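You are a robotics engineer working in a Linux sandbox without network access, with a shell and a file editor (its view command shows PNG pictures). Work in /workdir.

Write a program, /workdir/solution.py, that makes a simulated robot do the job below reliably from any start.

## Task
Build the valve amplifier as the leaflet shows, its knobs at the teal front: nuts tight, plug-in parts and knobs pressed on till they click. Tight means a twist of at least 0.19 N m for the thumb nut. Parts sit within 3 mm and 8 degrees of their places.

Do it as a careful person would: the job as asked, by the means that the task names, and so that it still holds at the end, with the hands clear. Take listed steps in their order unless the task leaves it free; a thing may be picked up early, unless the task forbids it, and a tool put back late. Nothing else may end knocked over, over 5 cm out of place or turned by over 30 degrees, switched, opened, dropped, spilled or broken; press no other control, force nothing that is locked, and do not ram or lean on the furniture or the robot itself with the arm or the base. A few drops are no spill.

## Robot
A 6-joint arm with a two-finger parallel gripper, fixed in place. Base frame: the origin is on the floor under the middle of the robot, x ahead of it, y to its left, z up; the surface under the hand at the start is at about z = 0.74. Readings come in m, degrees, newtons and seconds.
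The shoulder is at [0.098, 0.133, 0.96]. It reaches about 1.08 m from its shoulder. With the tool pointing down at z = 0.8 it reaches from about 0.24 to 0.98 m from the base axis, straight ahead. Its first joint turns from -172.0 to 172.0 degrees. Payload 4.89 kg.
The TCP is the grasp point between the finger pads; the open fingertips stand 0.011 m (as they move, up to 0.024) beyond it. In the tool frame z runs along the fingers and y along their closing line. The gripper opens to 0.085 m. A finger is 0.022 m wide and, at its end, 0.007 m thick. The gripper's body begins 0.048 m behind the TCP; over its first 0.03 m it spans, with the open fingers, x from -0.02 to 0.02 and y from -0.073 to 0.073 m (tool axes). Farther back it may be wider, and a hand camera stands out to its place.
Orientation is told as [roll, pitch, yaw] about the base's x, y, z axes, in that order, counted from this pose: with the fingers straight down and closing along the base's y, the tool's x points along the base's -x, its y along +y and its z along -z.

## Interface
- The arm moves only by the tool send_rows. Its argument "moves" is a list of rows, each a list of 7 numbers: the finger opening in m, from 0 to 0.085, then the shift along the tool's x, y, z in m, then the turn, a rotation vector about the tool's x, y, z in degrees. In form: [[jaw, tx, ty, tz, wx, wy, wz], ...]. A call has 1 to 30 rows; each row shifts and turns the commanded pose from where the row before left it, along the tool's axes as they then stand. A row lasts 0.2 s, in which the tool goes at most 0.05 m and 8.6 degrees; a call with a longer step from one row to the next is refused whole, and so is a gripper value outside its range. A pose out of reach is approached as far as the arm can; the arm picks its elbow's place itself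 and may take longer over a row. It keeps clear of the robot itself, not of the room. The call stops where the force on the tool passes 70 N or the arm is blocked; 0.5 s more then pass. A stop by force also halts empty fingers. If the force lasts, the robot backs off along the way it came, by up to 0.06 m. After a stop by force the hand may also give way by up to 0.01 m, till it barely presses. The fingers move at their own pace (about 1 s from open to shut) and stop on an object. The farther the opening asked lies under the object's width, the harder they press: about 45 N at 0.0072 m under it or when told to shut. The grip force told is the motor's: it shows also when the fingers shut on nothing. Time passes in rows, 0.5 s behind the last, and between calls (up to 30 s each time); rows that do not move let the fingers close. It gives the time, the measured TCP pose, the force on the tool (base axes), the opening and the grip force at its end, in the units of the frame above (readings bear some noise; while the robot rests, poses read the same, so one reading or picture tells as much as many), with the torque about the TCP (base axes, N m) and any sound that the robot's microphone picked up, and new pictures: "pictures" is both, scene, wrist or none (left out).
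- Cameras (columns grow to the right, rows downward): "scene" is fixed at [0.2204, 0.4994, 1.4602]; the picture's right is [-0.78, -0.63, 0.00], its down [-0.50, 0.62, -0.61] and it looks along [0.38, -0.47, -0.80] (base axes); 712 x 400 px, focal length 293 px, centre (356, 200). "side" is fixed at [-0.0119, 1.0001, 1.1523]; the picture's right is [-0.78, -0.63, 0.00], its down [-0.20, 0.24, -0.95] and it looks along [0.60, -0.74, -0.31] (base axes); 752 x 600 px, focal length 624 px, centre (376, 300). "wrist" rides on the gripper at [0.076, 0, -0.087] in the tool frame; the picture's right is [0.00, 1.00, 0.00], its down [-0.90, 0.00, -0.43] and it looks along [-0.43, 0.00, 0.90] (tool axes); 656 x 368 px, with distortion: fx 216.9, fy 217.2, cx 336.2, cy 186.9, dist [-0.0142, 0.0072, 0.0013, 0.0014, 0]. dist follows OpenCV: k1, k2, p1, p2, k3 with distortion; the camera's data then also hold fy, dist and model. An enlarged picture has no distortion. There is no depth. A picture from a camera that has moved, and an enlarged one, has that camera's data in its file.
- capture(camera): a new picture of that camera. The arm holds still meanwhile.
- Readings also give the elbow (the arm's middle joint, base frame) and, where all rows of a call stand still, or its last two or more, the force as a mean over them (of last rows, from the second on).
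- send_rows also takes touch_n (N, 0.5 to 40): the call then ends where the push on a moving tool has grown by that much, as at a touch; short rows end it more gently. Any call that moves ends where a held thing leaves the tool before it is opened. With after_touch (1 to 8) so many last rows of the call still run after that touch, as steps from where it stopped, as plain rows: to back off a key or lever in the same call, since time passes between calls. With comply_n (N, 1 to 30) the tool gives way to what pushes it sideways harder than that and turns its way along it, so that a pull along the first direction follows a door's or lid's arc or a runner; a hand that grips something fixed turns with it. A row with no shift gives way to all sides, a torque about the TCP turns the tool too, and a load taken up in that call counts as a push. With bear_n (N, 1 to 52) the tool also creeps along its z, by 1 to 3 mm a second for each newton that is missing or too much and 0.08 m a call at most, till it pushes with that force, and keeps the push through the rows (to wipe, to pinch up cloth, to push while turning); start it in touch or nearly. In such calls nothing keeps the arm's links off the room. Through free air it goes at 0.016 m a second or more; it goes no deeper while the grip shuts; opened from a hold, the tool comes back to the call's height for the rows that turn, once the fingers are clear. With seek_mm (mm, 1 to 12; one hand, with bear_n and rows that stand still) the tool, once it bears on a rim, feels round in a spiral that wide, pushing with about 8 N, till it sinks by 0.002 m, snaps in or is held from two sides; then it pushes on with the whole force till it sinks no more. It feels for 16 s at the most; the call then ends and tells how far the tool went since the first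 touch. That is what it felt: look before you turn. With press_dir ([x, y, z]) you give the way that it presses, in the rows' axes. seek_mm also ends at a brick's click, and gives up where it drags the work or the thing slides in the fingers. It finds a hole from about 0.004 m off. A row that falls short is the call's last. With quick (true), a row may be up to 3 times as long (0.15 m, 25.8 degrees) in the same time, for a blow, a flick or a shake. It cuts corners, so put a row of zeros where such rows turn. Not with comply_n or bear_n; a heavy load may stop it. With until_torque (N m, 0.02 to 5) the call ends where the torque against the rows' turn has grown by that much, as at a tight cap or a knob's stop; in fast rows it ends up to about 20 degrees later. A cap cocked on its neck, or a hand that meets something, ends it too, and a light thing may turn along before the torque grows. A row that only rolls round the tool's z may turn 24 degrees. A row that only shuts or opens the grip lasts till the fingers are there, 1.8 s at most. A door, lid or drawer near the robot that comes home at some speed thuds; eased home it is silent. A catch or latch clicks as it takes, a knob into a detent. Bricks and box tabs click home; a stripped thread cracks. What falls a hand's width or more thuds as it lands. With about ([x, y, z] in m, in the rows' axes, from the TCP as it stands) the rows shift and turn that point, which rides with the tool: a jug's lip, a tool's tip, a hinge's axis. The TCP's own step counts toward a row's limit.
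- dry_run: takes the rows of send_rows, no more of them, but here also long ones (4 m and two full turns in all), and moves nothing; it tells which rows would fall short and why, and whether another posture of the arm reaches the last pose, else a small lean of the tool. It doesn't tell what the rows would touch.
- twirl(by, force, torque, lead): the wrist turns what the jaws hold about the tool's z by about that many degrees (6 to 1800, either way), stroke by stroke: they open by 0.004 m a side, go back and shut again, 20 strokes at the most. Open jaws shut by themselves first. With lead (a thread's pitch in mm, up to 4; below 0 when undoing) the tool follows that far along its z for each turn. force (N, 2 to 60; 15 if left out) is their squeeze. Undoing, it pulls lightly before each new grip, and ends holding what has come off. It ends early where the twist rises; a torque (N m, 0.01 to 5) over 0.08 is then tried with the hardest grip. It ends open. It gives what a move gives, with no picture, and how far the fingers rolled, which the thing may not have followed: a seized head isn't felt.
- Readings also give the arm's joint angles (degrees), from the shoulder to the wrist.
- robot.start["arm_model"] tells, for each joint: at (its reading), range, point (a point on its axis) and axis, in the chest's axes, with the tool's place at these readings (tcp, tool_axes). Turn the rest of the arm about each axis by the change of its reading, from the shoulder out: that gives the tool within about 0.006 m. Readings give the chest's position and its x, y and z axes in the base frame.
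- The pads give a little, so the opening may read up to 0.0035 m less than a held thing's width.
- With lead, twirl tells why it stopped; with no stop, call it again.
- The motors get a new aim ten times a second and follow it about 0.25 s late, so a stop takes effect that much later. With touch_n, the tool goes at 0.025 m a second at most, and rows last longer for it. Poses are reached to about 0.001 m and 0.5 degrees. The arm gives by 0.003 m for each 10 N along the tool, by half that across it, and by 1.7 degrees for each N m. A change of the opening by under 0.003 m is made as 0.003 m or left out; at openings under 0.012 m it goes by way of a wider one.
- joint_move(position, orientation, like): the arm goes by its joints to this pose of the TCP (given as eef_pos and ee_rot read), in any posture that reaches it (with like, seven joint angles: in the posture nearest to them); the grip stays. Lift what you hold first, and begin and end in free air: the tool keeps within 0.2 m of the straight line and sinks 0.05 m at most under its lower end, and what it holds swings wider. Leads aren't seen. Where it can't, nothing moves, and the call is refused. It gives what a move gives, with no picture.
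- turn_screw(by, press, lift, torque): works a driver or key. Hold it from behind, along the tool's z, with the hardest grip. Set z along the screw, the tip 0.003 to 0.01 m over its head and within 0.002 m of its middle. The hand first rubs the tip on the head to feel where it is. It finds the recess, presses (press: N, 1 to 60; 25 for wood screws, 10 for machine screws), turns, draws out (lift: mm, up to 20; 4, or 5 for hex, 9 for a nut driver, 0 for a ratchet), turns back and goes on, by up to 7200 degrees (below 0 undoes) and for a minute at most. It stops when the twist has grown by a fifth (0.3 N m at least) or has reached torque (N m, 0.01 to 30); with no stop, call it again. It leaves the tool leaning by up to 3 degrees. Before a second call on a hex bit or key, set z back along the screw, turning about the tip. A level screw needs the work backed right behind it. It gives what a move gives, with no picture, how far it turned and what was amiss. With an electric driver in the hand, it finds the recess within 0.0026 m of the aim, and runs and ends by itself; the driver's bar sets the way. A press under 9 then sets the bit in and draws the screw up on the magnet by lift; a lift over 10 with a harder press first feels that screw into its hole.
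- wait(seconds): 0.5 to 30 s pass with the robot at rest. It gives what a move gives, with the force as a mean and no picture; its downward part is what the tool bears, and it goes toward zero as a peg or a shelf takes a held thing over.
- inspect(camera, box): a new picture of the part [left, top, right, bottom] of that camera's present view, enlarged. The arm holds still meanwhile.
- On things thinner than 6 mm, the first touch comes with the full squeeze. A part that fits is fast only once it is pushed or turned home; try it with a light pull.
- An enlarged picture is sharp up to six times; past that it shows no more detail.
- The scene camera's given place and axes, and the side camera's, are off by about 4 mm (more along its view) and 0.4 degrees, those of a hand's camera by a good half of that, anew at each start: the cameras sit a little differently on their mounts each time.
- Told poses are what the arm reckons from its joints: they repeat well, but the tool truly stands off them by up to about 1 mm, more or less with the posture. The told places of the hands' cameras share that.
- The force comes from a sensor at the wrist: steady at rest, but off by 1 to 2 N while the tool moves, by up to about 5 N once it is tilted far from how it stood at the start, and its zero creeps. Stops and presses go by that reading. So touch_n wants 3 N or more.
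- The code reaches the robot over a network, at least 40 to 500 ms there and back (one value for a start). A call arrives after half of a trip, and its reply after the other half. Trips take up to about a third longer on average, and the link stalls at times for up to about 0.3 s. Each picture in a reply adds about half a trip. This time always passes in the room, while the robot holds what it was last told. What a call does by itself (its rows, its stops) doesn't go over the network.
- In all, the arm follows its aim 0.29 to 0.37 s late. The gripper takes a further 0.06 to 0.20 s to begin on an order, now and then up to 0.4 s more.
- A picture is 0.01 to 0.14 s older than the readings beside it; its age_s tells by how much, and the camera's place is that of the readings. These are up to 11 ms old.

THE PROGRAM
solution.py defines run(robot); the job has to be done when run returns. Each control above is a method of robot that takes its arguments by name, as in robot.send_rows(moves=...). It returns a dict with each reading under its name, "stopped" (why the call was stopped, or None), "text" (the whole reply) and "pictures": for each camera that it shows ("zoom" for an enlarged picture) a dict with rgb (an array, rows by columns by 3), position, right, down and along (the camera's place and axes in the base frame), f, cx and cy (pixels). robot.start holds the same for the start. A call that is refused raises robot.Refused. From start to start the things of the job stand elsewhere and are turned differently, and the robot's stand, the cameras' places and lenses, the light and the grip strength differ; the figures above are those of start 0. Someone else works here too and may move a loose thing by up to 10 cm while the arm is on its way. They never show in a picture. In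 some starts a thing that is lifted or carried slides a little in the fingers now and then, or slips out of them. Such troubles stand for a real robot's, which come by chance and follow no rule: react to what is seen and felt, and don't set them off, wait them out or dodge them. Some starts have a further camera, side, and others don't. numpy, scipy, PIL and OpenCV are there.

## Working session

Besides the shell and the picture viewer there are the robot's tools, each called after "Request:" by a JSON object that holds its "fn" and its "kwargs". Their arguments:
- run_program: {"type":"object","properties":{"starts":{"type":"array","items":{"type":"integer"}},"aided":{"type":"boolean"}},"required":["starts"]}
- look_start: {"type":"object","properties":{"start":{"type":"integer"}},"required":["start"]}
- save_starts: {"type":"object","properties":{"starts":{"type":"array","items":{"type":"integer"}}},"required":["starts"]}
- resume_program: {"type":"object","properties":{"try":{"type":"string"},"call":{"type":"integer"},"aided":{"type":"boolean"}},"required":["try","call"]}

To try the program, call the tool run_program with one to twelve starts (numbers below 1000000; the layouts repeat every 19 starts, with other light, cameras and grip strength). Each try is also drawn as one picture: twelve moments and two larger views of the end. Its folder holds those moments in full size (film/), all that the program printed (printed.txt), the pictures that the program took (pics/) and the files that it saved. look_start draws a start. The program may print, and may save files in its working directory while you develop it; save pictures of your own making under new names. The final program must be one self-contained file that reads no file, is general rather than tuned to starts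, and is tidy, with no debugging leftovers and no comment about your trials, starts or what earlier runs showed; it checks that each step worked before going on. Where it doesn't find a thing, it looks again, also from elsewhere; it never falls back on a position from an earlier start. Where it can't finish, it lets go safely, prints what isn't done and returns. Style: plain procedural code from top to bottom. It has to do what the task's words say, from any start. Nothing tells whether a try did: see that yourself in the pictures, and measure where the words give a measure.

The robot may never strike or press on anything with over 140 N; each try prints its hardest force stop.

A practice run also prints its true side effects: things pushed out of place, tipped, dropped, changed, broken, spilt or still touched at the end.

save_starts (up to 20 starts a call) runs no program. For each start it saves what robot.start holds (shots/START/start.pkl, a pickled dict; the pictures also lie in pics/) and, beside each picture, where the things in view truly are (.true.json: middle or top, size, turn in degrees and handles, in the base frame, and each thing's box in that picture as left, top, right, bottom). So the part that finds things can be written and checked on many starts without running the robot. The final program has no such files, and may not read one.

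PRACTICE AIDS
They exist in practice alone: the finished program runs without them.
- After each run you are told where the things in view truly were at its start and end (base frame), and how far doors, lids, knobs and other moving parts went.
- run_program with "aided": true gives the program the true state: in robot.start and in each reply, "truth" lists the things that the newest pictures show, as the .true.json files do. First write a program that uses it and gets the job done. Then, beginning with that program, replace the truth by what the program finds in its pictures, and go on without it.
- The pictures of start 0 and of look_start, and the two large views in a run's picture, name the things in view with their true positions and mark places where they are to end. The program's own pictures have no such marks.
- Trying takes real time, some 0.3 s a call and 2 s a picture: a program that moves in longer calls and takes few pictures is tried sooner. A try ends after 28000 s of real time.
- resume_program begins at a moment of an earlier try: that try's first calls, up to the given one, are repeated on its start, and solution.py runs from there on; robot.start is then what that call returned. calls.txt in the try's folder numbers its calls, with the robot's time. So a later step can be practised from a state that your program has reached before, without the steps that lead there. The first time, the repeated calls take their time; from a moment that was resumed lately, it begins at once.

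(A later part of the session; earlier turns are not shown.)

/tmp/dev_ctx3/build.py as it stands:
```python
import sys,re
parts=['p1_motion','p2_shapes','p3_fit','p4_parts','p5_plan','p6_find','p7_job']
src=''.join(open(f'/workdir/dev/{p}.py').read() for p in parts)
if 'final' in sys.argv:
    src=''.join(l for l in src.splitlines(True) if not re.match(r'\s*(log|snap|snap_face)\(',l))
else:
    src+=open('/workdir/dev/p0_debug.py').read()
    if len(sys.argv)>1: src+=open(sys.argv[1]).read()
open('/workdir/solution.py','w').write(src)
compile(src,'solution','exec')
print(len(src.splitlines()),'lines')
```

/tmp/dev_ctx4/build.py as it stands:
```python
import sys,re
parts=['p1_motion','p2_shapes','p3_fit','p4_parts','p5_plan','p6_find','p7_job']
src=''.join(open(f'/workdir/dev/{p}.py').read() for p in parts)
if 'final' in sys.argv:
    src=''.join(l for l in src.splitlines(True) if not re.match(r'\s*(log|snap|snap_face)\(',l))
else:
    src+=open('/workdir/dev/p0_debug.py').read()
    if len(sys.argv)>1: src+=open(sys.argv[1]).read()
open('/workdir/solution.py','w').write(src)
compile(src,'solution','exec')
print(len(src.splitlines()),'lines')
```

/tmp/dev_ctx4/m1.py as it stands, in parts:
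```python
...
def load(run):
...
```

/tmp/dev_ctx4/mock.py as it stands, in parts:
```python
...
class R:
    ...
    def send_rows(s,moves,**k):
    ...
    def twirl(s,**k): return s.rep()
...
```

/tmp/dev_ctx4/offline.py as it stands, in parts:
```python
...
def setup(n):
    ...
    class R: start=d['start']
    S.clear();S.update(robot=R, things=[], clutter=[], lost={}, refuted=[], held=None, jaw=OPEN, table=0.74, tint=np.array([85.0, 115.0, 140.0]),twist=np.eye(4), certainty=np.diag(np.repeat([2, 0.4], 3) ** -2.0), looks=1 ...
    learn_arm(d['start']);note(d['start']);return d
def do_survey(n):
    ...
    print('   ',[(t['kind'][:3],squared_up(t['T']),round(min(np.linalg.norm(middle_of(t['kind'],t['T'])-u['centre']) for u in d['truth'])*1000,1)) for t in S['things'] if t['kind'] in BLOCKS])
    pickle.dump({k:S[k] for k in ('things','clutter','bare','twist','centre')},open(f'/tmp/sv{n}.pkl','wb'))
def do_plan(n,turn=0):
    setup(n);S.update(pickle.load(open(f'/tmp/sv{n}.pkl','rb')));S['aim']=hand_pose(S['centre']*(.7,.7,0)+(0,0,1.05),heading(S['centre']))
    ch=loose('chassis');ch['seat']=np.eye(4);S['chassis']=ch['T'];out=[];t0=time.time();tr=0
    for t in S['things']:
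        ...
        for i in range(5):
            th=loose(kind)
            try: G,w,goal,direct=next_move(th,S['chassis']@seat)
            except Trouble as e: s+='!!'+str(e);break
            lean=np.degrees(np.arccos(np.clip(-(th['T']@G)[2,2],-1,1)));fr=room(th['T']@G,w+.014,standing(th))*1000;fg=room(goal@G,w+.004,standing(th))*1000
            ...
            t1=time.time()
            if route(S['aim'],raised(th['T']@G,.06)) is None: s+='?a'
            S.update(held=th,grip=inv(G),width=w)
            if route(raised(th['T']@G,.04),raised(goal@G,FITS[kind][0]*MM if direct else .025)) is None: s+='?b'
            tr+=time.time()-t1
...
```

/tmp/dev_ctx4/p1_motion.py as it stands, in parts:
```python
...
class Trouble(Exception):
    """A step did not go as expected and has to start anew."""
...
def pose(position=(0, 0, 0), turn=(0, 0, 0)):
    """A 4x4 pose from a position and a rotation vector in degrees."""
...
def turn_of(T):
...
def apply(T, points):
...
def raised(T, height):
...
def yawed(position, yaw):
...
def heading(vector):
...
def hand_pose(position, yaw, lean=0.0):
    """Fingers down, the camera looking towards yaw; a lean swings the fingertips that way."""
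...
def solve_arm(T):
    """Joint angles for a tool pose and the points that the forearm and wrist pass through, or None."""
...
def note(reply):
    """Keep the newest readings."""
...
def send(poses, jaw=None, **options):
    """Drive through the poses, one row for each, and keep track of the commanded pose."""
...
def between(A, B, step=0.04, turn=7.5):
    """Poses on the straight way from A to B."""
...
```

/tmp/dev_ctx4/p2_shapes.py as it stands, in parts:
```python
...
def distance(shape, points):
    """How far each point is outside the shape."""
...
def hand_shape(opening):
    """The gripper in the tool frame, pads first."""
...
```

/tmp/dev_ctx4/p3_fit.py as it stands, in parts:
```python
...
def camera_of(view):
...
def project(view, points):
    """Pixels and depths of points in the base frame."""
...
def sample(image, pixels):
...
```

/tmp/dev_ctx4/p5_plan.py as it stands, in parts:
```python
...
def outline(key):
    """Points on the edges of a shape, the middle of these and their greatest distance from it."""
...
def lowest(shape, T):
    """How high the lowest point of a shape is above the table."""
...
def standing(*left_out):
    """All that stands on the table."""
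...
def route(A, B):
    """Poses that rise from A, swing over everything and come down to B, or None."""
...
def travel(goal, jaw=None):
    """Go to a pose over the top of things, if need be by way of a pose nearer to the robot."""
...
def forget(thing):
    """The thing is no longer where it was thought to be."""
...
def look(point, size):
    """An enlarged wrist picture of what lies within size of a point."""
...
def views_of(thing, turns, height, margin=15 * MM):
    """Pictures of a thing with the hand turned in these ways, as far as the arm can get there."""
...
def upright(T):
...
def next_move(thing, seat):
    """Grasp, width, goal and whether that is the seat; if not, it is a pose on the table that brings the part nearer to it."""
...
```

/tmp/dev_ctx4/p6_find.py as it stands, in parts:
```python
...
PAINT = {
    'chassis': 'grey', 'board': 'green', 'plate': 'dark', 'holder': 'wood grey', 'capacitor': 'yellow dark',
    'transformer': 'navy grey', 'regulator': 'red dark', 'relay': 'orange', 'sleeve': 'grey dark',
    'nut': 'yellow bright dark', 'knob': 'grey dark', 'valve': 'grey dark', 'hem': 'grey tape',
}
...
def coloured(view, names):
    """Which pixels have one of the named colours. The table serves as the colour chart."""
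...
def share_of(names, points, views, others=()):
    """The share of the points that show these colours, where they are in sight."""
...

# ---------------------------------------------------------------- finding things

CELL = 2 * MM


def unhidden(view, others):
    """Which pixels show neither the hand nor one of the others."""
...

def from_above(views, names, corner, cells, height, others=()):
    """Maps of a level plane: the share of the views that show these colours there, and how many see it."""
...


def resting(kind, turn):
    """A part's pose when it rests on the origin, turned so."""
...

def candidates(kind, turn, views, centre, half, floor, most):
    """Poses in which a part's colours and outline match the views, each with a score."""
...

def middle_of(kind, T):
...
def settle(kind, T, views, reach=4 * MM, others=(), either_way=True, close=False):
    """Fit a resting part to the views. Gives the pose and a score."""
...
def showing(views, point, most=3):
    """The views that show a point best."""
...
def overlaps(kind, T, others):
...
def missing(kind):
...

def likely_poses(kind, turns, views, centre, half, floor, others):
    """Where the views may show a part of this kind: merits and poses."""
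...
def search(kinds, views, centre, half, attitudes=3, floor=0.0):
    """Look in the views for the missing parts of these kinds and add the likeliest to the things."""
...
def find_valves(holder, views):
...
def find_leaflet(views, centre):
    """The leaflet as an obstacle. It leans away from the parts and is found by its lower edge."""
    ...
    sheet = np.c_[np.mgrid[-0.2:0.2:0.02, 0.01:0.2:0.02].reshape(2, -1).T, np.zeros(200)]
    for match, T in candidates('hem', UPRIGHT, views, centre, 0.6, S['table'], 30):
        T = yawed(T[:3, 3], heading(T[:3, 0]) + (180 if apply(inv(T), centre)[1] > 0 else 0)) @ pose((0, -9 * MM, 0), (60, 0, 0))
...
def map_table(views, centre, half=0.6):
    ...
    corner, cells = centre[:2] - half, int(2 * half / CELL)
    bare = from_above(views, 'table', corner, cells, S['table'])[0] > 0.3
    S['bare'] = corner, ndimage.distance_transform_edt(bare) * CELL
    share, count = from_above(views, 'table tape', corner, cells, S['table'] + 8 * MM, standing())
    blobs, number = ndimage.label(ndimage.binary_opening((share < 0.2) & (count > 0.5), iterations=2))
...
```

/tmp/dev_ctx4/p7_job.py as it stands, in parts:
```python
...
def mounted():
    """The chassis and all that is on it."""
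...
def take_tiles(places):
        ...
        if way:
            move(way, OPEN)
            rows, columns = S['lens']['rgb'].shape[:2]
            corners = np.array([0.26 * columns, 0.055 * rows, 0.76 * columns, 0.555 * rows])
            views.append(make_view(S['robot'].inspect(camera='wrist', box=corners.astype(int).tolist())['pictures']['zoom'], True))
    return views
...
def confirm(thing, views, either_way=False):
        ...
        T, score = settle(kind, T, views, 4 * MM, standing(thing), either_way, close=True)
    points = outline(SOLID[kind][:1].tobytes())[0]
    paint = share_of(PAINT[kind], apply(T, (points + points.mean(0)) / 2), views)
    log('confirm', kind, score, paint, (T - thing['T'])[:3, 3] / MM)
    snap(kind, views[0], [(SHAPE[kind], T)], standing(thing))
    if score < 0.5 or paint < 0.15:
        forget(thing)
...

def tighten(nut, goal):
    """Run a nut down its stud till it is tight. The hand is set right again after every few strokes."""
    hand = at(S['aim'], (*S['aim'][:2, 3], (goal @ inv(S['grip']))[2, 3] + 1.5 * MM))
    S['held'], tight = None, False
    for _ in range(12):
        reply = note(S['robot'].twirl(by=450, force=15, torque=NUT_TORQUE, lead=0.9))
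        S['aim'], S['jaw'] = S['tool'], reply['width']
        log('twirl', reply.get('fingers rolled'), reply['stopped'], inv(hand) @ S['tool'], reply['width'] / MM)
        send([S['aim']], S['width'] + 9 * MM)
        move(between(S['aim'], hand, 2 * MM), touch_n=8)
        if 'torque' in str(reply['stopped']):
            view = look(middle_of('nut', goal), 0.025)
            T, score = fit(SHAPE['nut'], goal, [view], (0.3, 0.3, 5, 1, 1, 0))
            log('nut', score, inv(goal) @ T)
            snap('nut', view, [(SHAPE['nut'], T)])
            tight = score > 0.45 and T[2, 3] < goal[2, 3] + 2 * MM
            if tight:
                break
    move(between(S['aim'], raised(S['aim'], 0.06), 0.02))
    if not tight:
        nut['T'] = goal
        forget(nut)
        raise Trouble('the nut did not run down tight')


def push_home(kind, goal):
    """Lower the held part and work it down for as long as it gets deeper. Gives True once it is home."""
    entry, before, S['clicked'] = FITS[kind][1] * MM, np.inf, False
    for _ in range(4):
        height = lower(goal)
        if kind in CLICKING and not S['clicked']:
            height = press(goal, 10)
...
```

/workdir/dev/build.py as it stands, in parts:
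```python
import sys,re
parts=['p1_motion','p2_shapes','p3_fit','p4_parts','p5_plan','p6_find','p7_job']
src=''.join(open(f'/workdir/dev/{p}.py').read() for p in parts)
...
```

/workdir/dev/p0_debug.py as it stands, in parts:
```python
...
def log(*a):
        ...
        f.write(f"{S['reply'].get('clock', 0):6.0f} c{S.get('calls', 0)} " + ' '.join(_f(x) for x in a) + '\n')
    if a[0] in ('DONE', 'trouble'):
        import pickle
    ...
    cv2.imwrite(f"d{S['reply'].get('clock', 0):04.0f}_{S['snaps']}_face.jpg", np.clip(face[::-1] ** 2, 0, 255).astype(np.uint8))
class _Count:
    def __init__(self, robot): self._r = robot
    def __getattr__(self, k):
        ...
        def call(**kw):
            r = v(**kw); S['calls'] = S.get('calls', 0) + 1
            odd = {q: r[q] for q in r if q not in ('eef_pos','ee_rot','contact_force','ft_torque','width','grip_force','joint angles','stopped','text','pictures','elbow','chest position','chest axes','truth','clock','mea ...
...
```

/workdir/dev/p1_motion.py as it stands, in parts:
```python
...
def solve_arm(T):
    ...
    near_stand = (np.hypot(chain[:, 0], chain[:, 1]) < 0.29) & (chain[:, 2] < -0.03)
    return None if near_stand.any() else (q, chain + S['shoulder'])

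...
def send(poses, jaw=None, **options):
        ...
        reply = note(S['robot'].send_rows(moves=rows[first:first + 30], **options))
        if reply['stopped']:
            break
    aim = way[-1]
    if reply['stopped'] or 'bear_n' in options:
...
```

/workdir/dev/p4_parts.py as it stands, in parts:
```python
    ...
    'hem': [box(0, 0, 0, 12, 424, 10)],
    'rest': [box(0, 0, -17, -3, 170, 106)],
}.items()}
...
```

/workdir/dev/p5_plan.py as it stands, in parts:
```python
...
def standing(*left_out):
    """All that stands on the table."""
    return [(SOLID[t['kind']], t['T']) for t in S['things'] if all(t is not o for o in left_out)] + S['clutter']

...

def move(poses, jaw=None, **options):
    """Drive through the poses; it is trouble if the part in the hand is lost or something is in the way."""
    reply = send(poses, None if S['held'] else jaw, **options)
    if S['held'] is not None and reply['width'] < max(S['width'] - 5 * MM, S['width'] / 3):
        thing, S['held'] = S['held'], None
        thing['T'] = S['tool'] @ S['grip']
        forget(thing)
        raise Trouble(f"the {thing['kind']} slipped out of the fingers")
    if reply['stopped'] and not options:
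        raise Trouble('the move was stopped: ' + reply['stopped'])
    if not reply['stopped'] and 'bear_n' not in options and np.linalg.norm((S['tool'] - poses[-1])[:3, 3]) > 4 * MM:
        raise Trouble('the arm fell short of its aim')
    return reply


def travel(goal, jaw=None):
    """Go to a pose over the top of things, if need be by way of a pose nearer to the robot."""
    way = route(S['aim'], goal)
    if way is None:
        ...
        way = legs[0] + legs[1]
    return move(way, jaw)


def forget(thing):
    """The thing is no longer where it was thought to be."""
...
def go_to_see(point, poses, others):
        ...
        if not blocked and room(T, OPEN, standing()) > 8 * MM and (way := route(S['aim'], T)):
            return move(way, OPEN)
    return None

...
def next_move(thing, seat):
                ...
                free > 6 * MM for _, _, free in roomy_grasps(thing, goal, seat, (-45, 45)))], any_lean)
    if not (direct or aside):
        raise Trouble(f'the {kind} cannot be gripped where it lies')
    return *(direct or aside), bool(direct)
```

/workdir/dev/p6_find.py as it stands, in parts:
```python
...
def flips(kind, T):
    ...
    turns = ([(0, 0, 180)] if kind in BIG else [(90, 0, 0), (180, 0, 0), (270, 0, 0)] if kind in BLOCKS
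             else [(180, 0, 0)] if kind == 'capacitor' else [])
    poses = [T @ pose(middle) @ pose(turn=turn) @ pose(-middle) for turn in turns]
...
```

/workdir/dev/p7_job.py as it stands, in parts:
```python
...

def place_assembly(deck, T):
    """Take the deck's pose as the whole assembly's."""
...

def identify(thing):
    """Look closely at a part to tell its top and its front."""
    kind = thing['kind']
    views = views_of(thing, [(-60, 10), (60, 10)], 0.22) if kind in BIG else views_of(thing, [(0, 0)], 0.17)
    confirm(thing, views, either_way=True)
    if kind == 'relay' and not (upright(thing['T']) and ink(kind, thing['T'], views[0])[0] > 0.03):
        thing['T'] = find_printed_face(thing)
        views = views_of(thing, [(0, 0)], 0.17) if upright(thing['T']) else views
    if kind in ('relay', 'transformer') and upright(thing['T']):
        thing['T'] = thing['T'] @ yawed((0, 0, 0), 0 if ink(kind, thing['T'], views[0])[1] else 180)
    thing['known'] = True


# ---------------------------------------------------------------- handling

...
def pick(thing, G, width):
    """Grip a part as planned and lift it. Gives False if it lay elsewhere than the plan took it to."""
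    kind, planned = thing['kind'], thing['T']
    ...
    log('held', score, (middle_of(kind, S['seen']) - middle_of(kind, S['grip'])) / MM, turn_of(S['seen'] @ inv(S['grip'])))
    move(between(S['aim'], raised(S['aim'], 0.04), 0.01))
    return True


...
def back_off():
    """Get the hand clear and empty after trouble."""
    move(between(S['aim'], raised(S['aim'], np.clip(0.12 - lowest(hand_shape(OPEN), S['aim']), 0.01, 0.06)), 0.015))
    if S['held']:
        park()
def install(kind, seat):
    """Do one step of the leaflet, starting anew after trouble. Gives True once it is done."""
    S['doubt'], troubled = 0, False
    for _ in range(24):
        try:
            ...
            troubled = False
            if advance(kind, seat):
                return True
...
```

```bash
cd /workdir; cat > /tmp/ed.py <<'E'
import re
def sub(f,a,b,n=1):
    p=f'/workdir/dev/{f}.py'; s=open(p).read()
    assert s.count(a)>=1,(f,a[:60])
    assert n!=1 or s.count(a)==1,(f,'multiple',a[:60])
    open(p,'w').write(s.replace(a,b))
def subfn(f,name,new):
    p=f'/workdir/dev/{f}.py'; s=open(p).read()
    m=re.search(r'^def '+name+r'\(.*?(?=^\n\n(?:def |@|# ---|[A-Z_]+ = )|\Z)',s,re.S|re.M)
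    assert m,name
    open(p,'w').write(s[:m.start()]+new.strip('\n')+'\n'+s[m.end():])
E
cp /tmp/ed.py dev/ed.py; cat > /tmp/e1.py <<'E'
exec(open('/workdir/dev/ed.py').read())
sub('p1_motion',"""    return None if near_stand.any() else (q, chain + S['shoulder'])""",
"""    near_mast = not -104 < q[0] < np.interp(q[1], (-20, -10, 0), (28, 80, 110))
    return None if near_stand.any() or near_mast else (q, chain + S['shoulder'])""")
sub('p1_motion',"""        if reply['stopped']:
            break
    aim""","""        if reply['stopped'] or 'out of reach' in reply['text']:
            break
    aim""")
subfn('p5_plan','move','''
def move(poses, jaw=None, **options):
    """Drive through the poses; it is trouble if the part in the hand is lost or something is in the way."""
    reply = send(poses, None if S['held'] else jaw, **options)
    if S['held'] and (reply['width'] < max(S['width'] - 5 * MM, S['width'] / 3) or 'left the tool' in str(reply['stopped'])):
        thing, S['held'] = S['held'], None
        thing['T'] = S['tool'] @ S['grip']
        send([S['aim']], S['width'] + 8 * MM)
        forget(thing)
        raise Trouble(f"the {thing['kind']} slipped out of the fingers")
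    if reply['stopped'] and not options:
        raise Trouble('the move was stopped: ' + reply['stopped'])
    return reply


def arrived(T):
    return np.linalg.norm((S['tool'] - T)[:3, 3]) < 4 * MM
''')
sub('p5_plan',"""    return move(way, jaw)
""","""    move(way, jaw)
    if not arrived(goal):
        raise Trouble('the arm fell short of its aim')
""")
sub('p5_plan',"""            return move(way, OPEN)
    return None""","""            move(way, OPEN)
            if arrived(T):
                return True
    return False""")
sub('p7_job',"if score < 0.5 or paint < 0.15:","if score < 0.5 or (score < 0.7 and paint < 0.15):")
subfn('p7_job','tighten','''
def tighten(nut, goal):
    """Start a nut on its thread with one long turn, then run it down. The hand is set right after every few strokes."""
    roll = [S['aim'] @ S['grip'] @ yawed((0, 0, 0), -angle) @ inv(S['grip']) for angle in range(8, 321, 8)]
    move(roll, bear_n=4)
    log('started', height_above(goal) / MM, S['reply']['contact_force'], S['reply']['stopped'])
    hand = at(roll[len(roll) // 2], (*apply(S['aim'] @ S['grip'], (0, 0, 0))[:2], (goal @ inv(S['grip']))[2, 3] + 1.5 * MM))
    S['held'], stop, tight = None, None, False
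    for _ in range(12):
        send([S['aim']], S['width'] + 9 * MM)
        move(between(S['aim'], hand, 2 * MM), touch_n=8)
        if 'torque' in str(stop):
            view = look(middle_of('nut', goal), 0.025)
            T, score = fit(SHAPE['nut'], goal, [view], (0.3, 0.3, 5, 1, 1, 0))
            log('nut', score, inv(goal) @ T)
            snap('nut', view, [(SHAPE['nut'], T)])
            tight = score > 0.45 and T[2, 3] < goal[2, 3] + 2 * MM
        if tight or S['jaw'] < S['width']:
            break
        reply = note(S['robot'].twirl(by=450, force=15, torque=NUT_TORQUE, lead=0.9))
        S['aim'], S['jaw'], stop = S['tool'], reply['width'], reply['stopped']
        log('twirl', reply.get('fingers rolled'), stop, inv(hand) @ S['tool'], reply['width'] / MM)
        if reply['width'] < S['width']:
            break
    send([S['aim']], S['width'] + 9 * MM)
    move(between(S['aim'], raised(S['aim'], 0.06), 0.02))
    if not tight:
        nut['T'] = goal
        forget(nut)
        raise Trouble('the nut did not run down tight')
''')
sub('p7_job',"        if tight or S['jaw'] < S['width']:\n","        if tight:\n")
E
python3 /tmp/e1.py; cat > /tmp/t.py <<'E'
exec(open('/workdir/dev/rv.py').read())
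np.set_printoptions(precision=3,suppress=True,linewidth=200)
out=[]
for run,calls in (('022_start43',[490]),):
    load_state(run,calls[0])
    rests=[T for s,T in S['clutter'] if s.shape==SOLID['rest'].shape and np.allclose(s,SOLID['rest'])]
    v=load_view(run,490)
    for T in rests:
        x,y=np.meshgrid(np.arange(-100,100,0.5)*MM,np.arange(-70,70,0.5)*MM)
        im=sample(v['rgb'],project(v,apply(T,np.stack([x,y,0*x-3*MM],-1)))[0])[...,::-1].copy()
        for k in range(0,400,40): cv2.line(im,(k,0),(k,280),(0,255,255) if k==200 else (90,90,90),1)
        for k in range(20,280,40): cv2.line(im,(0,k),(400,k),(0,255,255) if k==140 else (90,90,90),1)
        out.append(im); print(T[:3,3],turn_of(T))
cv2.imwrite('/tmp/m.png',np.hstack(out))
E
python3 /tmp/t.py
```

```text
[0.736 0.305 0.758] [  0.18   -0.135 -90.017]
[0.673 0.509 0.757] [  0.02   -0.3   -94.206]
```

View /tmp/m.png

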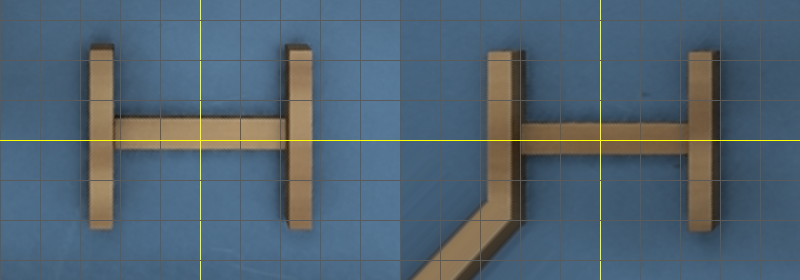

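```bash
cd /workdir; cat > /tmp/e2.py <<'E'
exec(open('/workdir/dev/ed.py').read())
sub('p4_parts',"""    'rest': [box(0, 0, -17, -3, 170, 106)],""","""    'rest': [box(-50, 0, 0, 15, 14, 92), box(50, 0, 0, 15, 14, 92), box(0, 0, 0, 15, 90, 18)],""")
sub('p5_plan',"""if all(t is not o for o in left_out)] + S['clutter']""","""if all(t is not o for o in left_out)] + S['clutter'] + S['rests']""")
subfn('p6_find','candidates','''
def candidates(kind, turn, views, centre, half, floor, most, others=(), ground='table tape'):
    """Poses in which a part's colours and outline stand out from the ground in the views, each with a score."""
    rest = resting(kind, turn)
    body = SOLID[kind][:1]
    top = apply(rest, outline(body.tobytes())[0])[:, 2].max()
    level = top / 2 + 2 * MM if kind in ROUND and not abs(rest[2, 2]) > 0.9 else top - 0.5 * MM
    corner, cells = np.asarray(centre[:2]) - half, int(2 * half / CELL)
    own, bare = from_above(views, (PAINT[kind].replace(ground, ''), ground), corner, cells, floor + level, others)[:2]
    reach = int(outline(body.tobytes())[2] / CELL) + 6
    grid = np.mgrid[-reach:reach + 1, -reach:reach + 1].reshape(2, -1).T * CELL
    yaws = [0] if kind in ROUND and abs(rest[2, 2]) > 0.9 else range(0, 180, 5 if reach > 25 else 15)
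    mean = lambda image, mask: cv2.filter2D(image, -1, np.float32(mask / mask.sum()), borderType=cv2.BORDER_CONSTANT)
    scores = []
    for yaw in yaws:
        points = apply(inv(yawed((0, 0, 0), yaw) @ rest), np.c_[grid, np.full(len(grid), level)])
        outside = distance(body, points).reshape(2 * reach + 1, -1)
        scores.append(mean(own, outside < 0) + mean(0.5 * (bare - own), (outside > 2 * MM) & (outside < 8 * MM)) - 0.5)
    best = np.max(scores, 0)
    peaks = np.argwhere((best == ndimage.maximum_filter(best, 9)) & (best > 0.2))
    peaks = sorted(peaks, key=lambda p: -best[tuple(p)])[:most]
    return [(best[i, j], yawed((*(corner + CELL * np.array([i, j])), floor), yaws[np.argmax([s[i, j] for s in scores])]) @ rest)
            for i, j in peaks]
''')
subfn('p6_find','from_above','''
def from_above(views, paints, corner, cells, height, others=()):
    """Maps of a level plane: for each paint the share of the views that show it there, and last how many see it."""
    maps = np.zeros((len(paints) + 1, cells, cells), np.float32)
    plane = np.array([[0, CELL, corner[0]], [CELL, 0, corner[1]], [0, 0, height], [0, 0, 1]])
    for view in views:
        mask = unhidden(view, others)
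        lens = np.array([[view['f'], 0, view['centre'][0]], [0, view['f'], view['centre'][1]], [0, 0, 1]])
        for total, image in zip(maps, [coloured(view, names) * mask for names in paints] + [mask]):
            total += cv2.warpPerspective(image, lens @ (inv(camera_of(view)) @ plane)[:3], (cells, cells),
                                         flags=cv2.WARP_INVERSE_MAP | cv2.INTER_LINEAR)
    return [*(maps[:-1] / np.maximum(maps[-1], 0.5)), maps[-1]]
''')
sub('p6_find',"bare = from_above(views, 'table', corner,","bare = from_above(views, ['table'], corner,")
sub('p6_find',"from_above(views, 'table tape', corner, cells, S['table'] + 8","from_above(views, ['table tape'], corner, cells, S['table'] + 8")
sub('p6_find',"S['table'], 30):","S['table'], 30, ground='table'):")
subfn('p6_find','likely_poses','''
def doubted(kind, T):
    """How often a part of this kind was looked for in vain in this pose."""
    return sum(old['kind'] == kind and np.abs(np.abs(old['T'][2, :3]) - np.abs(T[2, :3])).max() < 0.3
               and np.linalg.norm(middle_of(kind, old['T']) - middle_of(kind, T)) < 10 * MM for old in S['refuted'])


def likely_poses(kind, turns, views, centre, half, floor, others, ground='table tape'):
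    """Where the views may show a part of this kind: merits and poses."""
    found = []
    for turn in turns:
        for match, T in candidates(kind, turn, views, centre, half, S['table'] + floor, COUNT[kind] + 6, others, ground):
            near = showing(views, middle_of(kind, T))
            if near and not overlaps(kind, T, others):
                T, score = settle(kind, T, near, 6 * MM if kind in BIG else 4 * MM)
                found.append((score + 0.6 * match - 0.3 * np.linalg.norm((T[:3, 3] - centre)[:2]) - 0.15 * doubted(kind, T), kind, T))
    return sorted(found, key=lambda item: -item[0])


def poses_on_assembly(kind, views):
    """Where the views may show a part that has fallen on the assembly or on to its own seat: merits and poses."""
    deck, seat, found = top_deck(), S['chassis'] @ S['seat'], []
    floor = deck['seat'][2, 3] + SOLID[deck['kind']][0, 4]
    fittings = [(prism[None], thing['T']) for thing in mounted() for prism in SOLID[thing['kind']]
                if prism[4] + thing['seat'][2, 3] > floor + 6 * MM]
    if kind not in BIG:
        found = [item for item in likely_poses(kind, ATTITUDES[kind], views, deck['T'][:3, 3], 0.12, floor, fittings, PAINT[deck['kind']])
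                 if np.all(np.abs(apply(inv(deck['T']), middle_of(kind, item[2]))[:2]) < SOLID[deck['kind']][0, 5:])]
    for height in range(2, FITS[kind][0] - 10, 9):
        T, score = settle(kind, raised(seat, height * MM), showing(views, seat[:3, 3]), 2 * MM, standing(), either_way=False)
        found.append((score + 0.4 * paint_seen(kind, T, views) - 0.15 * doubted(kind, T), kind, T))
    log('on assembly', [(item[0], inv(seat) @ item[2]) for item in sorted(found, key=lambda item: -item[0])[:3]])
    return found
''')
subfn('p6_find','search','''
def search(kinds, views, centre, half, attitudes=3):
    """Look in the views for the missing parts of these kinds and add the likeliest to the things."""
    found, added = [], []
    for kind in filter(missing, kinds):
        floor = 12 * MM if kind in ('board', 'plate') else 0
        found += likely_poses(kind, ATTITUDES[kind][:attitudes], views, centre, half, floor, [] if kind in BIG and not mounted() else
                              [(SOLID[t['kind']], t['T']) for t in S['things']] if kind in BIG else standing())
        found += poses_on_assembly(kind, views) if mounted() and kind == S['kind'] else []
    for merit, kind, T in sorted(found, key=lambda item: -item[0]):
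        if missing(kind) > 0 and merit > 0.75 and not overlaps(kind, T, added):
            added.append((SOLID[kind], T))
            S['things'].append({'kind': kind, 'T': T, 'seat': None, 'known': attitudes == 1 and kind in ('sleeve', 'nut', 'knob')})
            log('found', kind, merit, T)
            if kind == 'holder':
                find_valves(T, views)
''')
sub('p6_find',"""        found += likely_poses(kind, ATTITUDES[kind][:attitudes], views, centre, half, floor, [] if kind in BIG and not mounted() else
                              [(SOLID[t['kind']], t['T']) for t in S['things']] if kind in BIG else standing())
""","""        others = [(SOLID[thing['kind']], thing['T']) for thing in S['things'] if thing['kind'] in BIG] if kind in BIG else standing()
        found += likely_poses(kind, ATTITUDES[kind][:attitudes], views, centre, half, floor, others)
""")
sub('p6_find','''

# ---------------------------------------------------------------- finding things
''','''

def paint_seen(kind, T, views):
    """How much of a part's body shows its colours in this pose."""
    points = outline(SOLID[kind][:1].tobytes())[0]
    return share_of(PAINT[kind], apply(T, (points + points.mean(0)) / 2), views)


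# ---------------------------------------------------------------- finding things
''')
sub('p7_job',"""    points = outline(SOLID[kind][:1].tobytes())[0]
    paint = share_of(PAINT[kind], apply(T, (points + points.mean(0)) / 2), views)
""","""    paint = paint_seen(kind, T, views)
""")
subfn('p7_job','survey','''
def look_all_over():
    """Pictures from high above of the whole workplace, each time from other places."""
    bearing, shift = heading(S['centre'] - S['shoulder']), (0, 0.35, -0.35)[S['surveys'] % 3]
    rings = ((0.38, 1), (0.58, 1.5), (0.78, 1.5), (0.98, 1))
    S['surveys'] += 1
    return take_tiles([(bearing + np.degrees((step + shift) * 0.3 / radius), radius)
                       for k, (radius, span) in enumerate(rings) for step in np.arange(-span, span + 0.1)[::(-1) ** k]])


def survey():
    """Look over the whole workplace and note anew where everything is."""
    if not mounted():
        S['centre'] = locate_kit()
    centre, views = S['centre'], look_all_over()
    S['things'], S['lost'] = mounted(), {}
    if mounted():
        find_assembly(views, 0.3)
    search(BIG, views, centre, 0.6)
    big = [thing for thing in S['things'] if thing['kind'] in BIG]
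    if not mounted() and big:
        centre = S['centre'] = np.r_[np.mean([thing['T'][:2, 3] for thing in big], 0), S['table']]
        for thing in big:
            slack = (5, 5, 0, 0, 0, 3) if thing['kind'] == 'chassis' else (5, 5, 4, 3, 3, 3)
            thing['T'] = fit(SHAPE[thing['kind']], thing['T'], showing(views, thing['T'][:3, 3], 6), slack, calibrate=True)[0]
        S['rests'] = [(SOLID['rest'], yawed((*thing['T'][:2, 3], S['table']), heading(thing['T'][:3, 0])))
                      for thing in big if thing['T'][2, 3] > S['table'] + 6 * MM]
    S['clutter'] = find_leaflet(views, centre)
    search(COUNT, views, centre, 0.6, 3 if mounted() else 1)
    search(COUNT, views, centre, 0.6)
    map_table(views, centre)
''')
subfn('p7_job','loose','''
def find_again(kind):
    """Look for a part that has gone: first round where it was, then all over the table."""
    point = S['lost'].pop(kind)
    views = look_around(point)
    if kind == 'valve':
        S['things'] = [thing for thing in S['things'] if thing['seat'] is not None or thing['kind'] not in ('holder', 'valve')]
        search(['holder'], views, S['holder'], 0.2)
    search([kind], views, point, 0.3)
    if missing(kind):
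        search([kind], look_all_over(), S['centre'], 0.6)


def loose(kind):
    """The parts of this kind that are still to be used, the best to begin with first; they are looked for if none is known."""
    known = lambda: [thing for thing in S['things'] if thing['kind'] == kind and thing['seat'] is None]
    if kind in S['lost']:
        find_again(kind)
    if not known():
        survey()
    if not known():
        raise Trouble(f'no {kind} is to be seen')
    return sorted(known(), key=lambda thing: (not on_assembly(thing), not upright(thing['T']),
                                              np.linalg.norm(thing['T'][:3, 3] - S['tool'][:3, 3])))
''')
E
python3 /tmp/e2.py; grep -n "valve" dev/p6_find.py dev/p7_job.py | cut -c1-170
```

```text
dev/p6_find.py:15:    'nut': 'yellow bright dark', 'knob': 'grey dark', 'valve': 'grey dark', 'hem': 'grey tape',
dev/p6_find.py:225:                find_valves(T, views)
dev/p6_find.py:228:def find_valves(holder, views):
dev/p6_find.py:230:    scores = [fit(SHAPE['valve'], T, showing(views, T[:3, 3]), (1, 1, 0, 0, 0, 0), 2 * MM)[1] for T in places]
dev/p6_find.py:231:    for k in np.argsort(scores)[::-1][:missing('valve')]:
dev/p6_find.py:232:        S['things'].append({'kind': 'valve', 'T': places[k], 'seat': None, 'known': True})
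dev/p7_job.py:131:    if kind == 'valve':
dev/p7_job.py:132:        S['things'] = [thing for thing in S['things'] if thing['seat'] is not None or thing['kind'] not in ('holder', 'valve')]
dev/p7_job.py:157:    if kind == 'valve' and upright(T):
dev/p7_job.py:316:    awkward = thing['kind'] == 'valve' or gap(SOLID[thing['kind']], origin, [(SOLID[t['kind']], t['T']) for t in mounted()]) < 5 * MM
```

```bash
cd /workdir; cat > /tmp/e3.py <<'E'
exec(open('/workdir/dev/ed.py').read())
subfn('p7_job','find_again','''
def find_again(kind):
    """Look for a part that has gone: first round where it was, then all over the table."""
    point = S['lost'].pop(kind)
    if kind == 'valve':
        S['things'] = [thing for thing in S['things'] if thing['seat'] is not None or thing['kind'] not in ('holder', 'valve')
                       or np.linalg.norm((thing['T'][:3, 3] - point)[:2]) > 0.1]
    for centre, half in ((point, 0.3), (S['centre'], 0.6)):
        if missing(kind):
            views = look_around(point) if centre is point else look_all_over()
            search(['holder'], views, centre, half)
            search([kind], views, centre, half)
''')
sub('p7_job',"search(BIG, views, centre, 0.6)","search([*BIG, 'holder'], views, centre, 0.6)")
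subfn('p6_find','find_valves','''
def poses_in_holder(views):
    """Where the views may show a valve in its holder: merits and poses."""
    places = [thing['T'] @ pose((x * MM, 0, 5 * MM)) for thing in S['things'] if thing['kind'] == 'holder' for x in (-27, 27)]
    found = [(fit(SHAPE['valve'], T, showing(views, T[:3, 3]), (1, 1, 0, 0, 0, 0), 2 * MM)[1], T) for T in places]
    log('in holder', [score for score, _ in found])
    return [(score + (0.4 if mounted() else 1) - 0.15 * doubted('valve', T), 'valve', T) for score, T in found]
''')
sub('p6_find',"""            if kind == 'holder':
                find_valves(T, views)
""","")
sub('p6_find',"""if mounted() and kind == S['kind'] else []
""","""if mounted() and kind == S['kind'] else []
        found += poses_in_holder(views) if kind == 'valve' else []
""")
sub('p6_find',"found, added = [], []","found, taken = [], [(SOLID[thing['kind']], thing['T']) for thing in S['things'] if thing['kind'] == 'valve']")
sub('p6_find',"not overlaps(kind, T, added):\n            added.append","not overlaps(kind, T, taken):\n            taken.append")
sub('p6_find',"kind in ('sleeve', 'nut', 'knob')})","kind in ('sleeve', 'nut', 'knob', 'valve')})")
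sub('p7_job','''def place_assembly(''','''def on_assembly(thing):
    place = apply(inv(S['chassis']), middle_of(thing['kind'], thing['T'])) if mounted() else np.ones(3)
    return np.all(np.abs(place[:2]) < SOLID['chassis'][0, 5:])


def place_assembly(''')
subfn('p7_job','identify','''
def identify(thing):
    """Look closely at a part to tell its top and its front."""
    kind = thing['kind']
    plain = kind in ('capacitor', *BLOCKS) and not on_assembly(thing)
    views = views_of(thing, [(0, 0)] if plain else [(-60, 10), (60, 10)], 0.22 if kind in BIG else 0.17)
    confirm(thing, views, either_way=True)
    if kind == 'relay' and not (upright(thing['T']) and ink(kind, thing['T'], views[0])[0] > 0.03):
        thing['T'] = find_printed_face(thing)
        views = views_of(thing, [(0, 0)], 0.17) if upright(thing['T']) else views
    if kind in ('relay', 'transformer') and upright(thing['T']):
        thing['T'] = thing['T'] @ yawed((0, 0, 0), 0 if ink(kind, thing['T'], views[0])[1] else 180)
    thing['known'] = True
''')
sub('p6_find',"if kind == 'capacitor' else [])","if kind in ('capacitor', 'nut', 'knob', 'valve') else [])")
sub('p7_job','''    move(between(S['aim'], raised(S['aim'], 0.04), 0.01))
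    return True
''','''    return True


def lift(height):
    move(between(S['aim'], raised(S['aim'], height), 0.01))
''')
sub('p7_job','"""Grip a part as planned and lift it.','"""Grip a part as planned.')
subfn('p7_job','insert','''
def on_seat(kind, goal):
    """Whether the held part stands on its seat already."""
    T = inv(goal) @ S['tool'] @ S['grip']
    return np.hypot(*T[:2, 3]) < 3 * MM and T[2, 2] > 0.99 and (kind in ROUND or T[0, 0] > 0.99)


def insert(thing, seat):
    """Bring the held part over its seat and put it home."""
    kind, hover, goal = thing['kind'], FITS[thing['kind']][0] * MM, S['chassis'] @ seat
    if kind == 'nut':
        seat = seat @ yawed((0, 0, 0), solve_arm(goal @ inv(S['grip']))[0][5] + 160)
    home = on_seat(kind, goal) and push_home(kind, goal)
    for _ in range(2):
        if not home:
            lift(0.04)
            check_assembly(seat, raised(S['chassis'] @ seat, hover) @ inv(S['grip']))
            goal = S['chassis'] @ seat
            travel(raised(goal, hover) @ inv(S['grip']))
            check_grip()
            move(between(S['aim'], raised(goal, hover - 5 * MM) @ inv(S['grip'])))
            home = push_home(kind, goal)
    if not home:
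        raise Trouble(f'the {kind} does not go home')
    if kind in CLICKING:
        move([S['aim']] * 3, bear_n=2)
    if kind == 'nut':
        tighten(thing, goal)
    else:
        release(12 * MM if kind in BIG else 6 * MM)
    thing['seat'], thing['T'] = seat, S['chassis'] @ seat
''')
sub('p7_job',"""    roll = [S['aim'] @ S['grip'] @ yawed((0, 0, 0), -angle) @ inv(S['grip']) for angle in range(8, 321, 8)]
    move(roll, bear_n=4)
""","""    wrist = S['reply']['joint angles'][-1]
    turned = lambda angle: S['aim'] @ S['grip'] @ yawed((0, 0, 0), -angle) @ inv(S['grip'])
    hand = at(turned(-wrist), (*(S['aim'] @ S['grip'])[:2, 3], (goal @ inv(S['grip']))[2, 3] + 1.5 * MM))
    move([turned(angle) for angle in np.arange(0, max(1, 165 - wrist), 8)], bear_n=4)
""")
sub('p7_job',"""    hand = at(roll[len(roll) // 2], (*apply(S['aim'] @ S['grip'], (0, 0, 0))[:2], (goal @ inv(S['grip']))[2, 3] + 1.5 * MM))
""","")
subfn('p7_job','advance','''
def advance(kind):
    """Do the next thing that brings a part of this kind to its seat. Gives True once it is there."""
    if not mounted():
        chassis = loose('chassis')[0]
        chassis['seat'], S['chassis'] = np.eye(4), chassis['T']
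    if S['studied'] is None or S['studied'] == 'chassis' != top_deck()['kind']:
        study_assembly()
    things = loose(kind)
    for thing in things:
        if not thing['known']:
            identify(thing)
        if choice := next_move(thing, S['chassis'] @ S['seat']):
            break
    else:
        forget(things[0])
        raise Trouble(f'the {kind} cannot be gripped where it lies')
    G, width, goal, direct = choice
    log('plan', kind, direct, G, goal)
    if not pick(thing, G, width):
        return False
    if direct:
        insert(thing, inv(S['chassis']) @ goal)
    else:
        lift(0.04)
        set_down(goal)
    return direct
''')
sub('p5_plan',"""    if not (direct or aside):
        raise Trouble(f'the {kind} cannot be gripped where it lies')
    return *(direct or aside), bool(direct)""","""    return (*direct, True) if direct else (*aside, False) if aside else None""")
sub('p7_job',"""    S['doubt'], troubled = 0, False
""","""    S['kind'], S['seat'], S['doubt'], troubled = kind, seat, 0, False
""")
sub('p7_job',"if advance(kind, seat):","if advance(kind):")
sub('p7_job',"clutter=[], lost={}","clutter=[], rests=[], lost={}")
sub('p7_job',"""    move(between(S['aim'], raised(S['aim'], np.clip(0.12 - lowest(hand_shape(OPEN), S['aim']), 0.01, 0.06)), 0.015))
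""","""    lift(np.clip(0.13 - lowest(hand_shape(OPEN), S['aim']), 0, 0.07))
""")
sub('p0_debug',"""            r = v(**kw); S['calls']""","""            r = INJECT(self._r, kw) if k == 'send_rows' and INJECT else v(**kw)
            if r.get('truth'): TRUTH.append(r['truth']); del TRUTH[:-14]
            S['calls']""")
sub('p0_debug',"class _Count:","INJECT = None\nTRUTH = []\nclass _Count:")
sub('p0_debug',"""    if a[0] in ('DONE', 'trouble'):""","""    if a[0] in ('found', 'plan') and TRUTH and mounted():
        T = a[3] if a[0] == 'found' else min([t for t in S['things'] if t['kind'] == a[1] and t['seat'] is None], key=lambda t: t['known'] is False)['T']
        c = [t for l in TRUTH for t in l if a[1] in t['name']]
        if c and a[0] == 'found':
            t = min(c[::-1], key=lambda t: round(np.linalg.norm(middle_of(a[1], T) - t['centre']), 3))
            log('  truth', (middle_of(a[1], T) - t['centre']) / MM, {k: t[k] for k in t if k not in ('name', 'box', 'handles')})
    if a[0] in ('DONE', 'trouble'):""")
E
python3 /tmp/e3.py; cat > dev/inject.py <<'E'

# dev: drop things on purpose
_st = {'lift': None, 'left': None, 'rng': None, 'step': None}
RATE = {'board': 0.3, 'plate': 0.3}
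def INJECT(robot, kw):
    if _st['rng'] is None:
        _st['rng'] = np.random.default_rng(int(abs(robot.start['pictures']['scene']['position'][0]) * 1e6) + int(robot.start['pictures']['scene']['rgb'][::9, ::9].sum()))
    rng = _st['rng']
    if S['held'] is not None and _st['lift'] is not S['picked']:
        _st['lift'] = S['picked']
        fresh = _st['step'] != (S['kind'], S['seat'].tobytes())
        _st['left'] = rng.uniform(0.05, 0.55) if fresh and rng.random() < RATE.get(S['kind'], 0.4) else None
    if S['held'] is None or _st['left'] is None or 'bear_n' in kw:
        return robot.send_rows(**kw)
    rows = kw['moves']
    for i, row in enumerate(rows):
        _st['left'] -= np.linalg.norm(row[1:4])
        if _st['left'] < 0:
            _st['left'], _st['step'] = None, (S['kind'], S['seat'].tobytes())
            more = (rows[i:i + 3] + [[0] * 7] * 3)[:3]
            if i > 26:
                robot.send_rows(moves=rows[:i]); S['calls'] += 1; rows, i = rows[i:], 0
            r = robot.send_rows(**dict(kw, moves=rows[:i] + [[S['width'] + 0.008, *m[1:]] for m in more]))
            log('INJECTED', S['kind'], inv(S['chassis']) @ pose(np.array(r['eef_pos']) - (0, 0, 0.024)))
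            return dict(r, stopped='the held thing left the tool')
    return robot.send_rows(**kw)
E
python3 dev/build.py; sed -i "s/clutter=\[\], lost/clutter=[], rests=[], kind='board', lost/; s/ch=loose('chassis')/ch=loose('chassis')[0]/; s/th=loose(kind)/th=loose(kind)[0]/; s/except Trouble as e: s+='!!'+str(e);break/except TypeError as e: s+='!!';break/; s/('things','clutter','bare'/('things','clutter','rests','bare'/" dev/offline.py; (python3 dev/offline.py s 0 > /tmp/o0.txt 2>&1 & python3 dev/offline.py s 1 > /tmp/o1.txt 2>&1; wait); cat /tmp/o0.txt /tmp/o1.txt | cut -c1-200 | grep -v "^   " 
```

```text
1621 lines
0 kit err 5 looks 1 things 22 leaf [array([ 62., -85.,  22.])] t 0 26
2 kit err 3 looks 1 things 22 leaf [array([ 79., -85.,  17.])] t 0 26
4 kit err 2 looks 1 things 22 leaf [array([ 23., -94.,  17.])] t 0 24
6 kit err 4 looks 1 things 22 leaf [array([  53., -114.,   18.])] t 0 26
8 kit err 4 looks 1 things 22 leaf [array([ 27., -95.,  16.])] t 0 23
10 kit err 2 looks 1 things 22 leaf [array([ 50., -88.,  17.])] t 0 24
12 kit err 2 looks 1 things 22 leaf [array([ 43., -92.,  17.])] t 0 24
14 kit err 4 looks 1 things 22 leaf [array([ 44., -97.,  16.])] t 0 22
16 kit err 2 looks 1 things 22 leaf [array([  38., -130.,   21.])] t 0 23
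18 kit err 3 looks 1 things 22 leaf [array([ 36., -97.,  17.])] t 0 24
1 kit err 6 looks 1 things 22 leaf [array([  50., -117.,   18.])] t 0 26
3 kit err 3 looks 1 things 22 leaf [array([ -12., -108.,   16.])] t 0 25
5 kit err 3 looks 1 things 22 leaf [array([ 43., -93.,  18.])] t 0 25
7 kit err 3 looks 1 things 22 leaf [array([ 32., -90.,  12.])] t 0 23
9 kit err 1 looks 1 things 22 leaf [array([ 11., -85.,  17.])] t 0 24
11 kit err 2 looks 1 things 22 leaf [array([ 48., -83.,  19.])] t 0 23
13 kit err 2 looks 1 things 22 leaf [array([  32., -101.,   17.])] t 0 23
15 kit err 1 looks 1 things 22 leaf [array([ 38., -81.,  15.])] t 0 22
17 kit err 4 looks 1 things 22 leaf [array([  44., -101.,   15.])] t 0 22
```

```bash
cd /workdir; cat > dev/chk.py <<'E'
import pickle,glob
exec(open('/workdir/dev/rv.py').read())
for n in range(19):
    d=pickle.load(open(glob.glob(f'/workdir/runs/01[12]_start{n}/data.pkl')[0],'rb')); s=pickle.load(open(f'/tmp/sv{n}.pkl','rb'))
    bad=[]
    for u in d['truth']:
        c=[t for t in s['things'] if t['kind'] in u['name']]
        e=min(np.linalg.norm((middle_of(t['kind'],t['T'])-u['centre'])[:2]) for t in c)*1000
        if e>3: bad.append((u['name'],round(e)))
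    odd=[(t['kind'],round(np.linalg.norm(t['T'][:3,3]-s['centre']),2),t['known']) for t in s['things'] if t['kind'] in('nut','knob','sleeve','valve') and (not upright(t['T']) or np.linalg.norm(t['T'][:3,3]-s['centre'])>0.36 or not t['known'])]
    if bad or odd: print(n,bad,odd,len(s['clutter']))
E
python3 dev/chk.py; (python3 dev/offline.py p 0 0 > /tmp/o0.txt 2>&1 & python3 dev/offline.py p 1 0 > /tmp/o1.txt 2>&1; wait); cat /tmp/o0.txt /tmp/o1.txt | grep -E '!!|\?|Error|Trace' | cut -c1-250; cat /tmp/o0.txt /tmp/o1.txt | wc -l
```

```text
0 [('top plate', 4), ('radio valve', 4)] [('knob', np.float64(0.13), True), ('sleeve', np.float64(0.37), True), ('sleeve', np.float64(0.44), True)] 9
1 [('amplifier chassis', 5), ('amplifier board', 4), ('top plate', 4), ('spacer sleeve', 3), ('spacer sleeve', 3), ('transformer', 3), ('can capacitor', 3), ('radio valve', 7), ('radio valve', 6), ('control knob', 3), ('control knob', 4)] [('knob', np.float64(0.19), True), ('nut', np.float64(0.34), True)] 12
2 [('spacer sleeve', 3), ('spacer sleeve', 3), ('radio valve', 3), ('radio valve', 3)] [('knob', np.float64(0.13), True)] 10
3 [] [('nut', np.float64(0.41), True)] 8
4 [] [('nut', np.float64(0.36), True), ('sleeve', np.float64(0.46), True)] 9
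5 [] [('nut', np.float64(0.29), True), ('nut', np.float64(0.22), True), ('sleeve', np.float64(0.39), True)] 8
6 [] [('knob', np.float64(0.18), True), ('knob', np.float64(0.09), True), ('sleeve', np.float64(0.37), True)] 9
7 [('amplifier chassis', 3), ('amplifier board', 5), ('spacer sleeve', 4), ('spacer sleeve', 4), ('spacer sleeve', 4), ('transformer', 4), ('speaker relay', 3), ('finned regulator', 5), ('can capacitor', 3), ('can capacitor', 4), ('control knob', 4), ('control knob', 4)] [('knob', np.float64(0.09), True), ('sleeve', np.float64(0.41), True), ('nut', np.float64(0.26), True), ('sleeve', np.float64(0.41), True), ('nut', np.float64(0.36), True), ('knob', np.float64(0.11), True), ('nut', np.float64(0.4), True)] 9
8 [] [('knob', np.float64(0.12), True), ('knob', np.float64(0.18), True), ('nut', np.float64(0.25), True)] 9
10 [] [('sleeve', np.float64(0.37), True)] 9
11 [('radio valve', 3)] [('sleeve', np.float64(0.37), True), ('nut', np.float64(0.38), True)] 9
12 [('radio valve', 3)] [('nut', np.float64(0.23), True), ('nut', np.float64(0.36), True), ('knob', np.float64(0.22), True)] 8
13 [] [('nut', np.float64(0.4), True)] 9
14 [('radio valve', 5), ('radio valve', 5)] [('valve', np.float64(0.37), True), ('sleeve', np.float64(0.4), True)] 14
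16 [] [('valve', np.float64(0.37), True), ('knob', np.float64(0.09), True), ('sleeve', np.float64(0.4), True), ('sleeve', np.float64(0.4), True)] 10
17 [('top plate', 3), ('radio valve', 3), ('radio valve', 3)] [('valve', np.float64(0.37), True), ('nut', np.float64(0.41), True), ('sleeve', np.float64(0.38), True), ('knob', np.float64(0.19), True), ('sleeve', np.float64(0.43), True)] 9
18 [('radio valve', 3), ('radio valve', 3)] [('nut', np.float64(0.3), True), ('sleeve', np.float64(0.4), True)] 9
6 t38/7 boa(15,7,13) cap(0,10,8)(45,8,7) cap(0,9,8)(45,8,7) reg(55,8,8)(0,20,3) rel(37,13,12)?a(45,8,7)(0,18,3) kno(0,9,8)(55,7,8)(0,8,8)(55,7,8) kno(45,8,7)(55,7,8)
9 t23/5 boa(15,6,13) cap(45,8,7) cap(55,7,8) tra(15,15,13) reg(45,16,15)?b(55,8,8)(0,20,3) rel(35,3,7)(0,18,3)
19
```

```bash
cd /workdir; cat > /tmp/e4.py <<'E'
exec(open('/workdir/dev/ed.py').read())
sub('p6_find',"T, score = settle(kind, T, near, 6 * MM if kind in BIG else 4 * MM)","T, score = settle(kind, T, near, 6 * MM if kind in BIG else 4 * MM, either_way=kind in MARKS or kind == 'relay')")
subfn('p5_plan','travel','''
def detour(A, B):
    """A route by way of a pose nearer to the robot, or None."""
    for radius, height in ((0.55, 0.25), (0.65, 0.3)):
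        outward = heading(A[:3, 3] + B[:3, 3] - 2 * S['shoulder'])
        via = hand_pose(apply(yawed((*S['shoulder'][:2], S['table']), outward), (radius, 0, height)), outward)
        if (first := route(A, via)) and (second := route(via, B)):
            return first + second
    return None


def travel(goal, jaw=None):
    """Go to a pose over the top of things."""
    way = route(S['aim'], goal) or detour(S['aim'], goal)
    if way is None:
        raise Trouble('there is no free way')
    move(way, jaw)
    if not arrived(goal):
        raise Trouble('the arm fell short of its aim')
''')
E
python3 /tmp/e4.py; python3 dev/build.py; sed -i "s/if route(S\['aim'\],raised(th\['T'\]@G,.06)) is None/if rt(S['aim'],raised(th['T']@G,.06)) is None/; s/if route(raised(th/if rt(raised(th/; s/^def do_plan/rt=lambda a,b: route(a,b) or detour(a,b)\ndef do_plan/" dev/offline.py;  (python3 dev/offline.py s 0 > /tmp/o0.txt 2>&1 & python3 dev/offline.py s 1 > /tmp/o1.txt 2>&1; wait); cat /tmp/o0.txt /tmp/o1.txt | grep -c "things 22"; sed -i 's/>0.36/>0.48/; s/e>3/e>5/' dev/chk.py; python3 dev/chk.py;  (python3 dev/offline.py p 0 0 > /tmp/o0.txt 2>&1 & python3 dev/offline.py p 1 0 > /tmp/o1.txt 2>&1; wait); cat /tmp/o0.txt /tmp/o1.txt | grep -E '!!|\?|Error|Trace' | cut -c1-250; cat /tmp/o0.txt /tmp/o1.txt | wc -l
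```

```text
1626 lines
19
1 [('amplifier chassis', 5), ('radio valve', 7), ('radio valve', 6)] [] 12
14 [('radio valve', 5)] [] 14
19
```

```bash
cd /workdir
python3 dev/build.py dev/inject.py
```

```text
1652 lines
```

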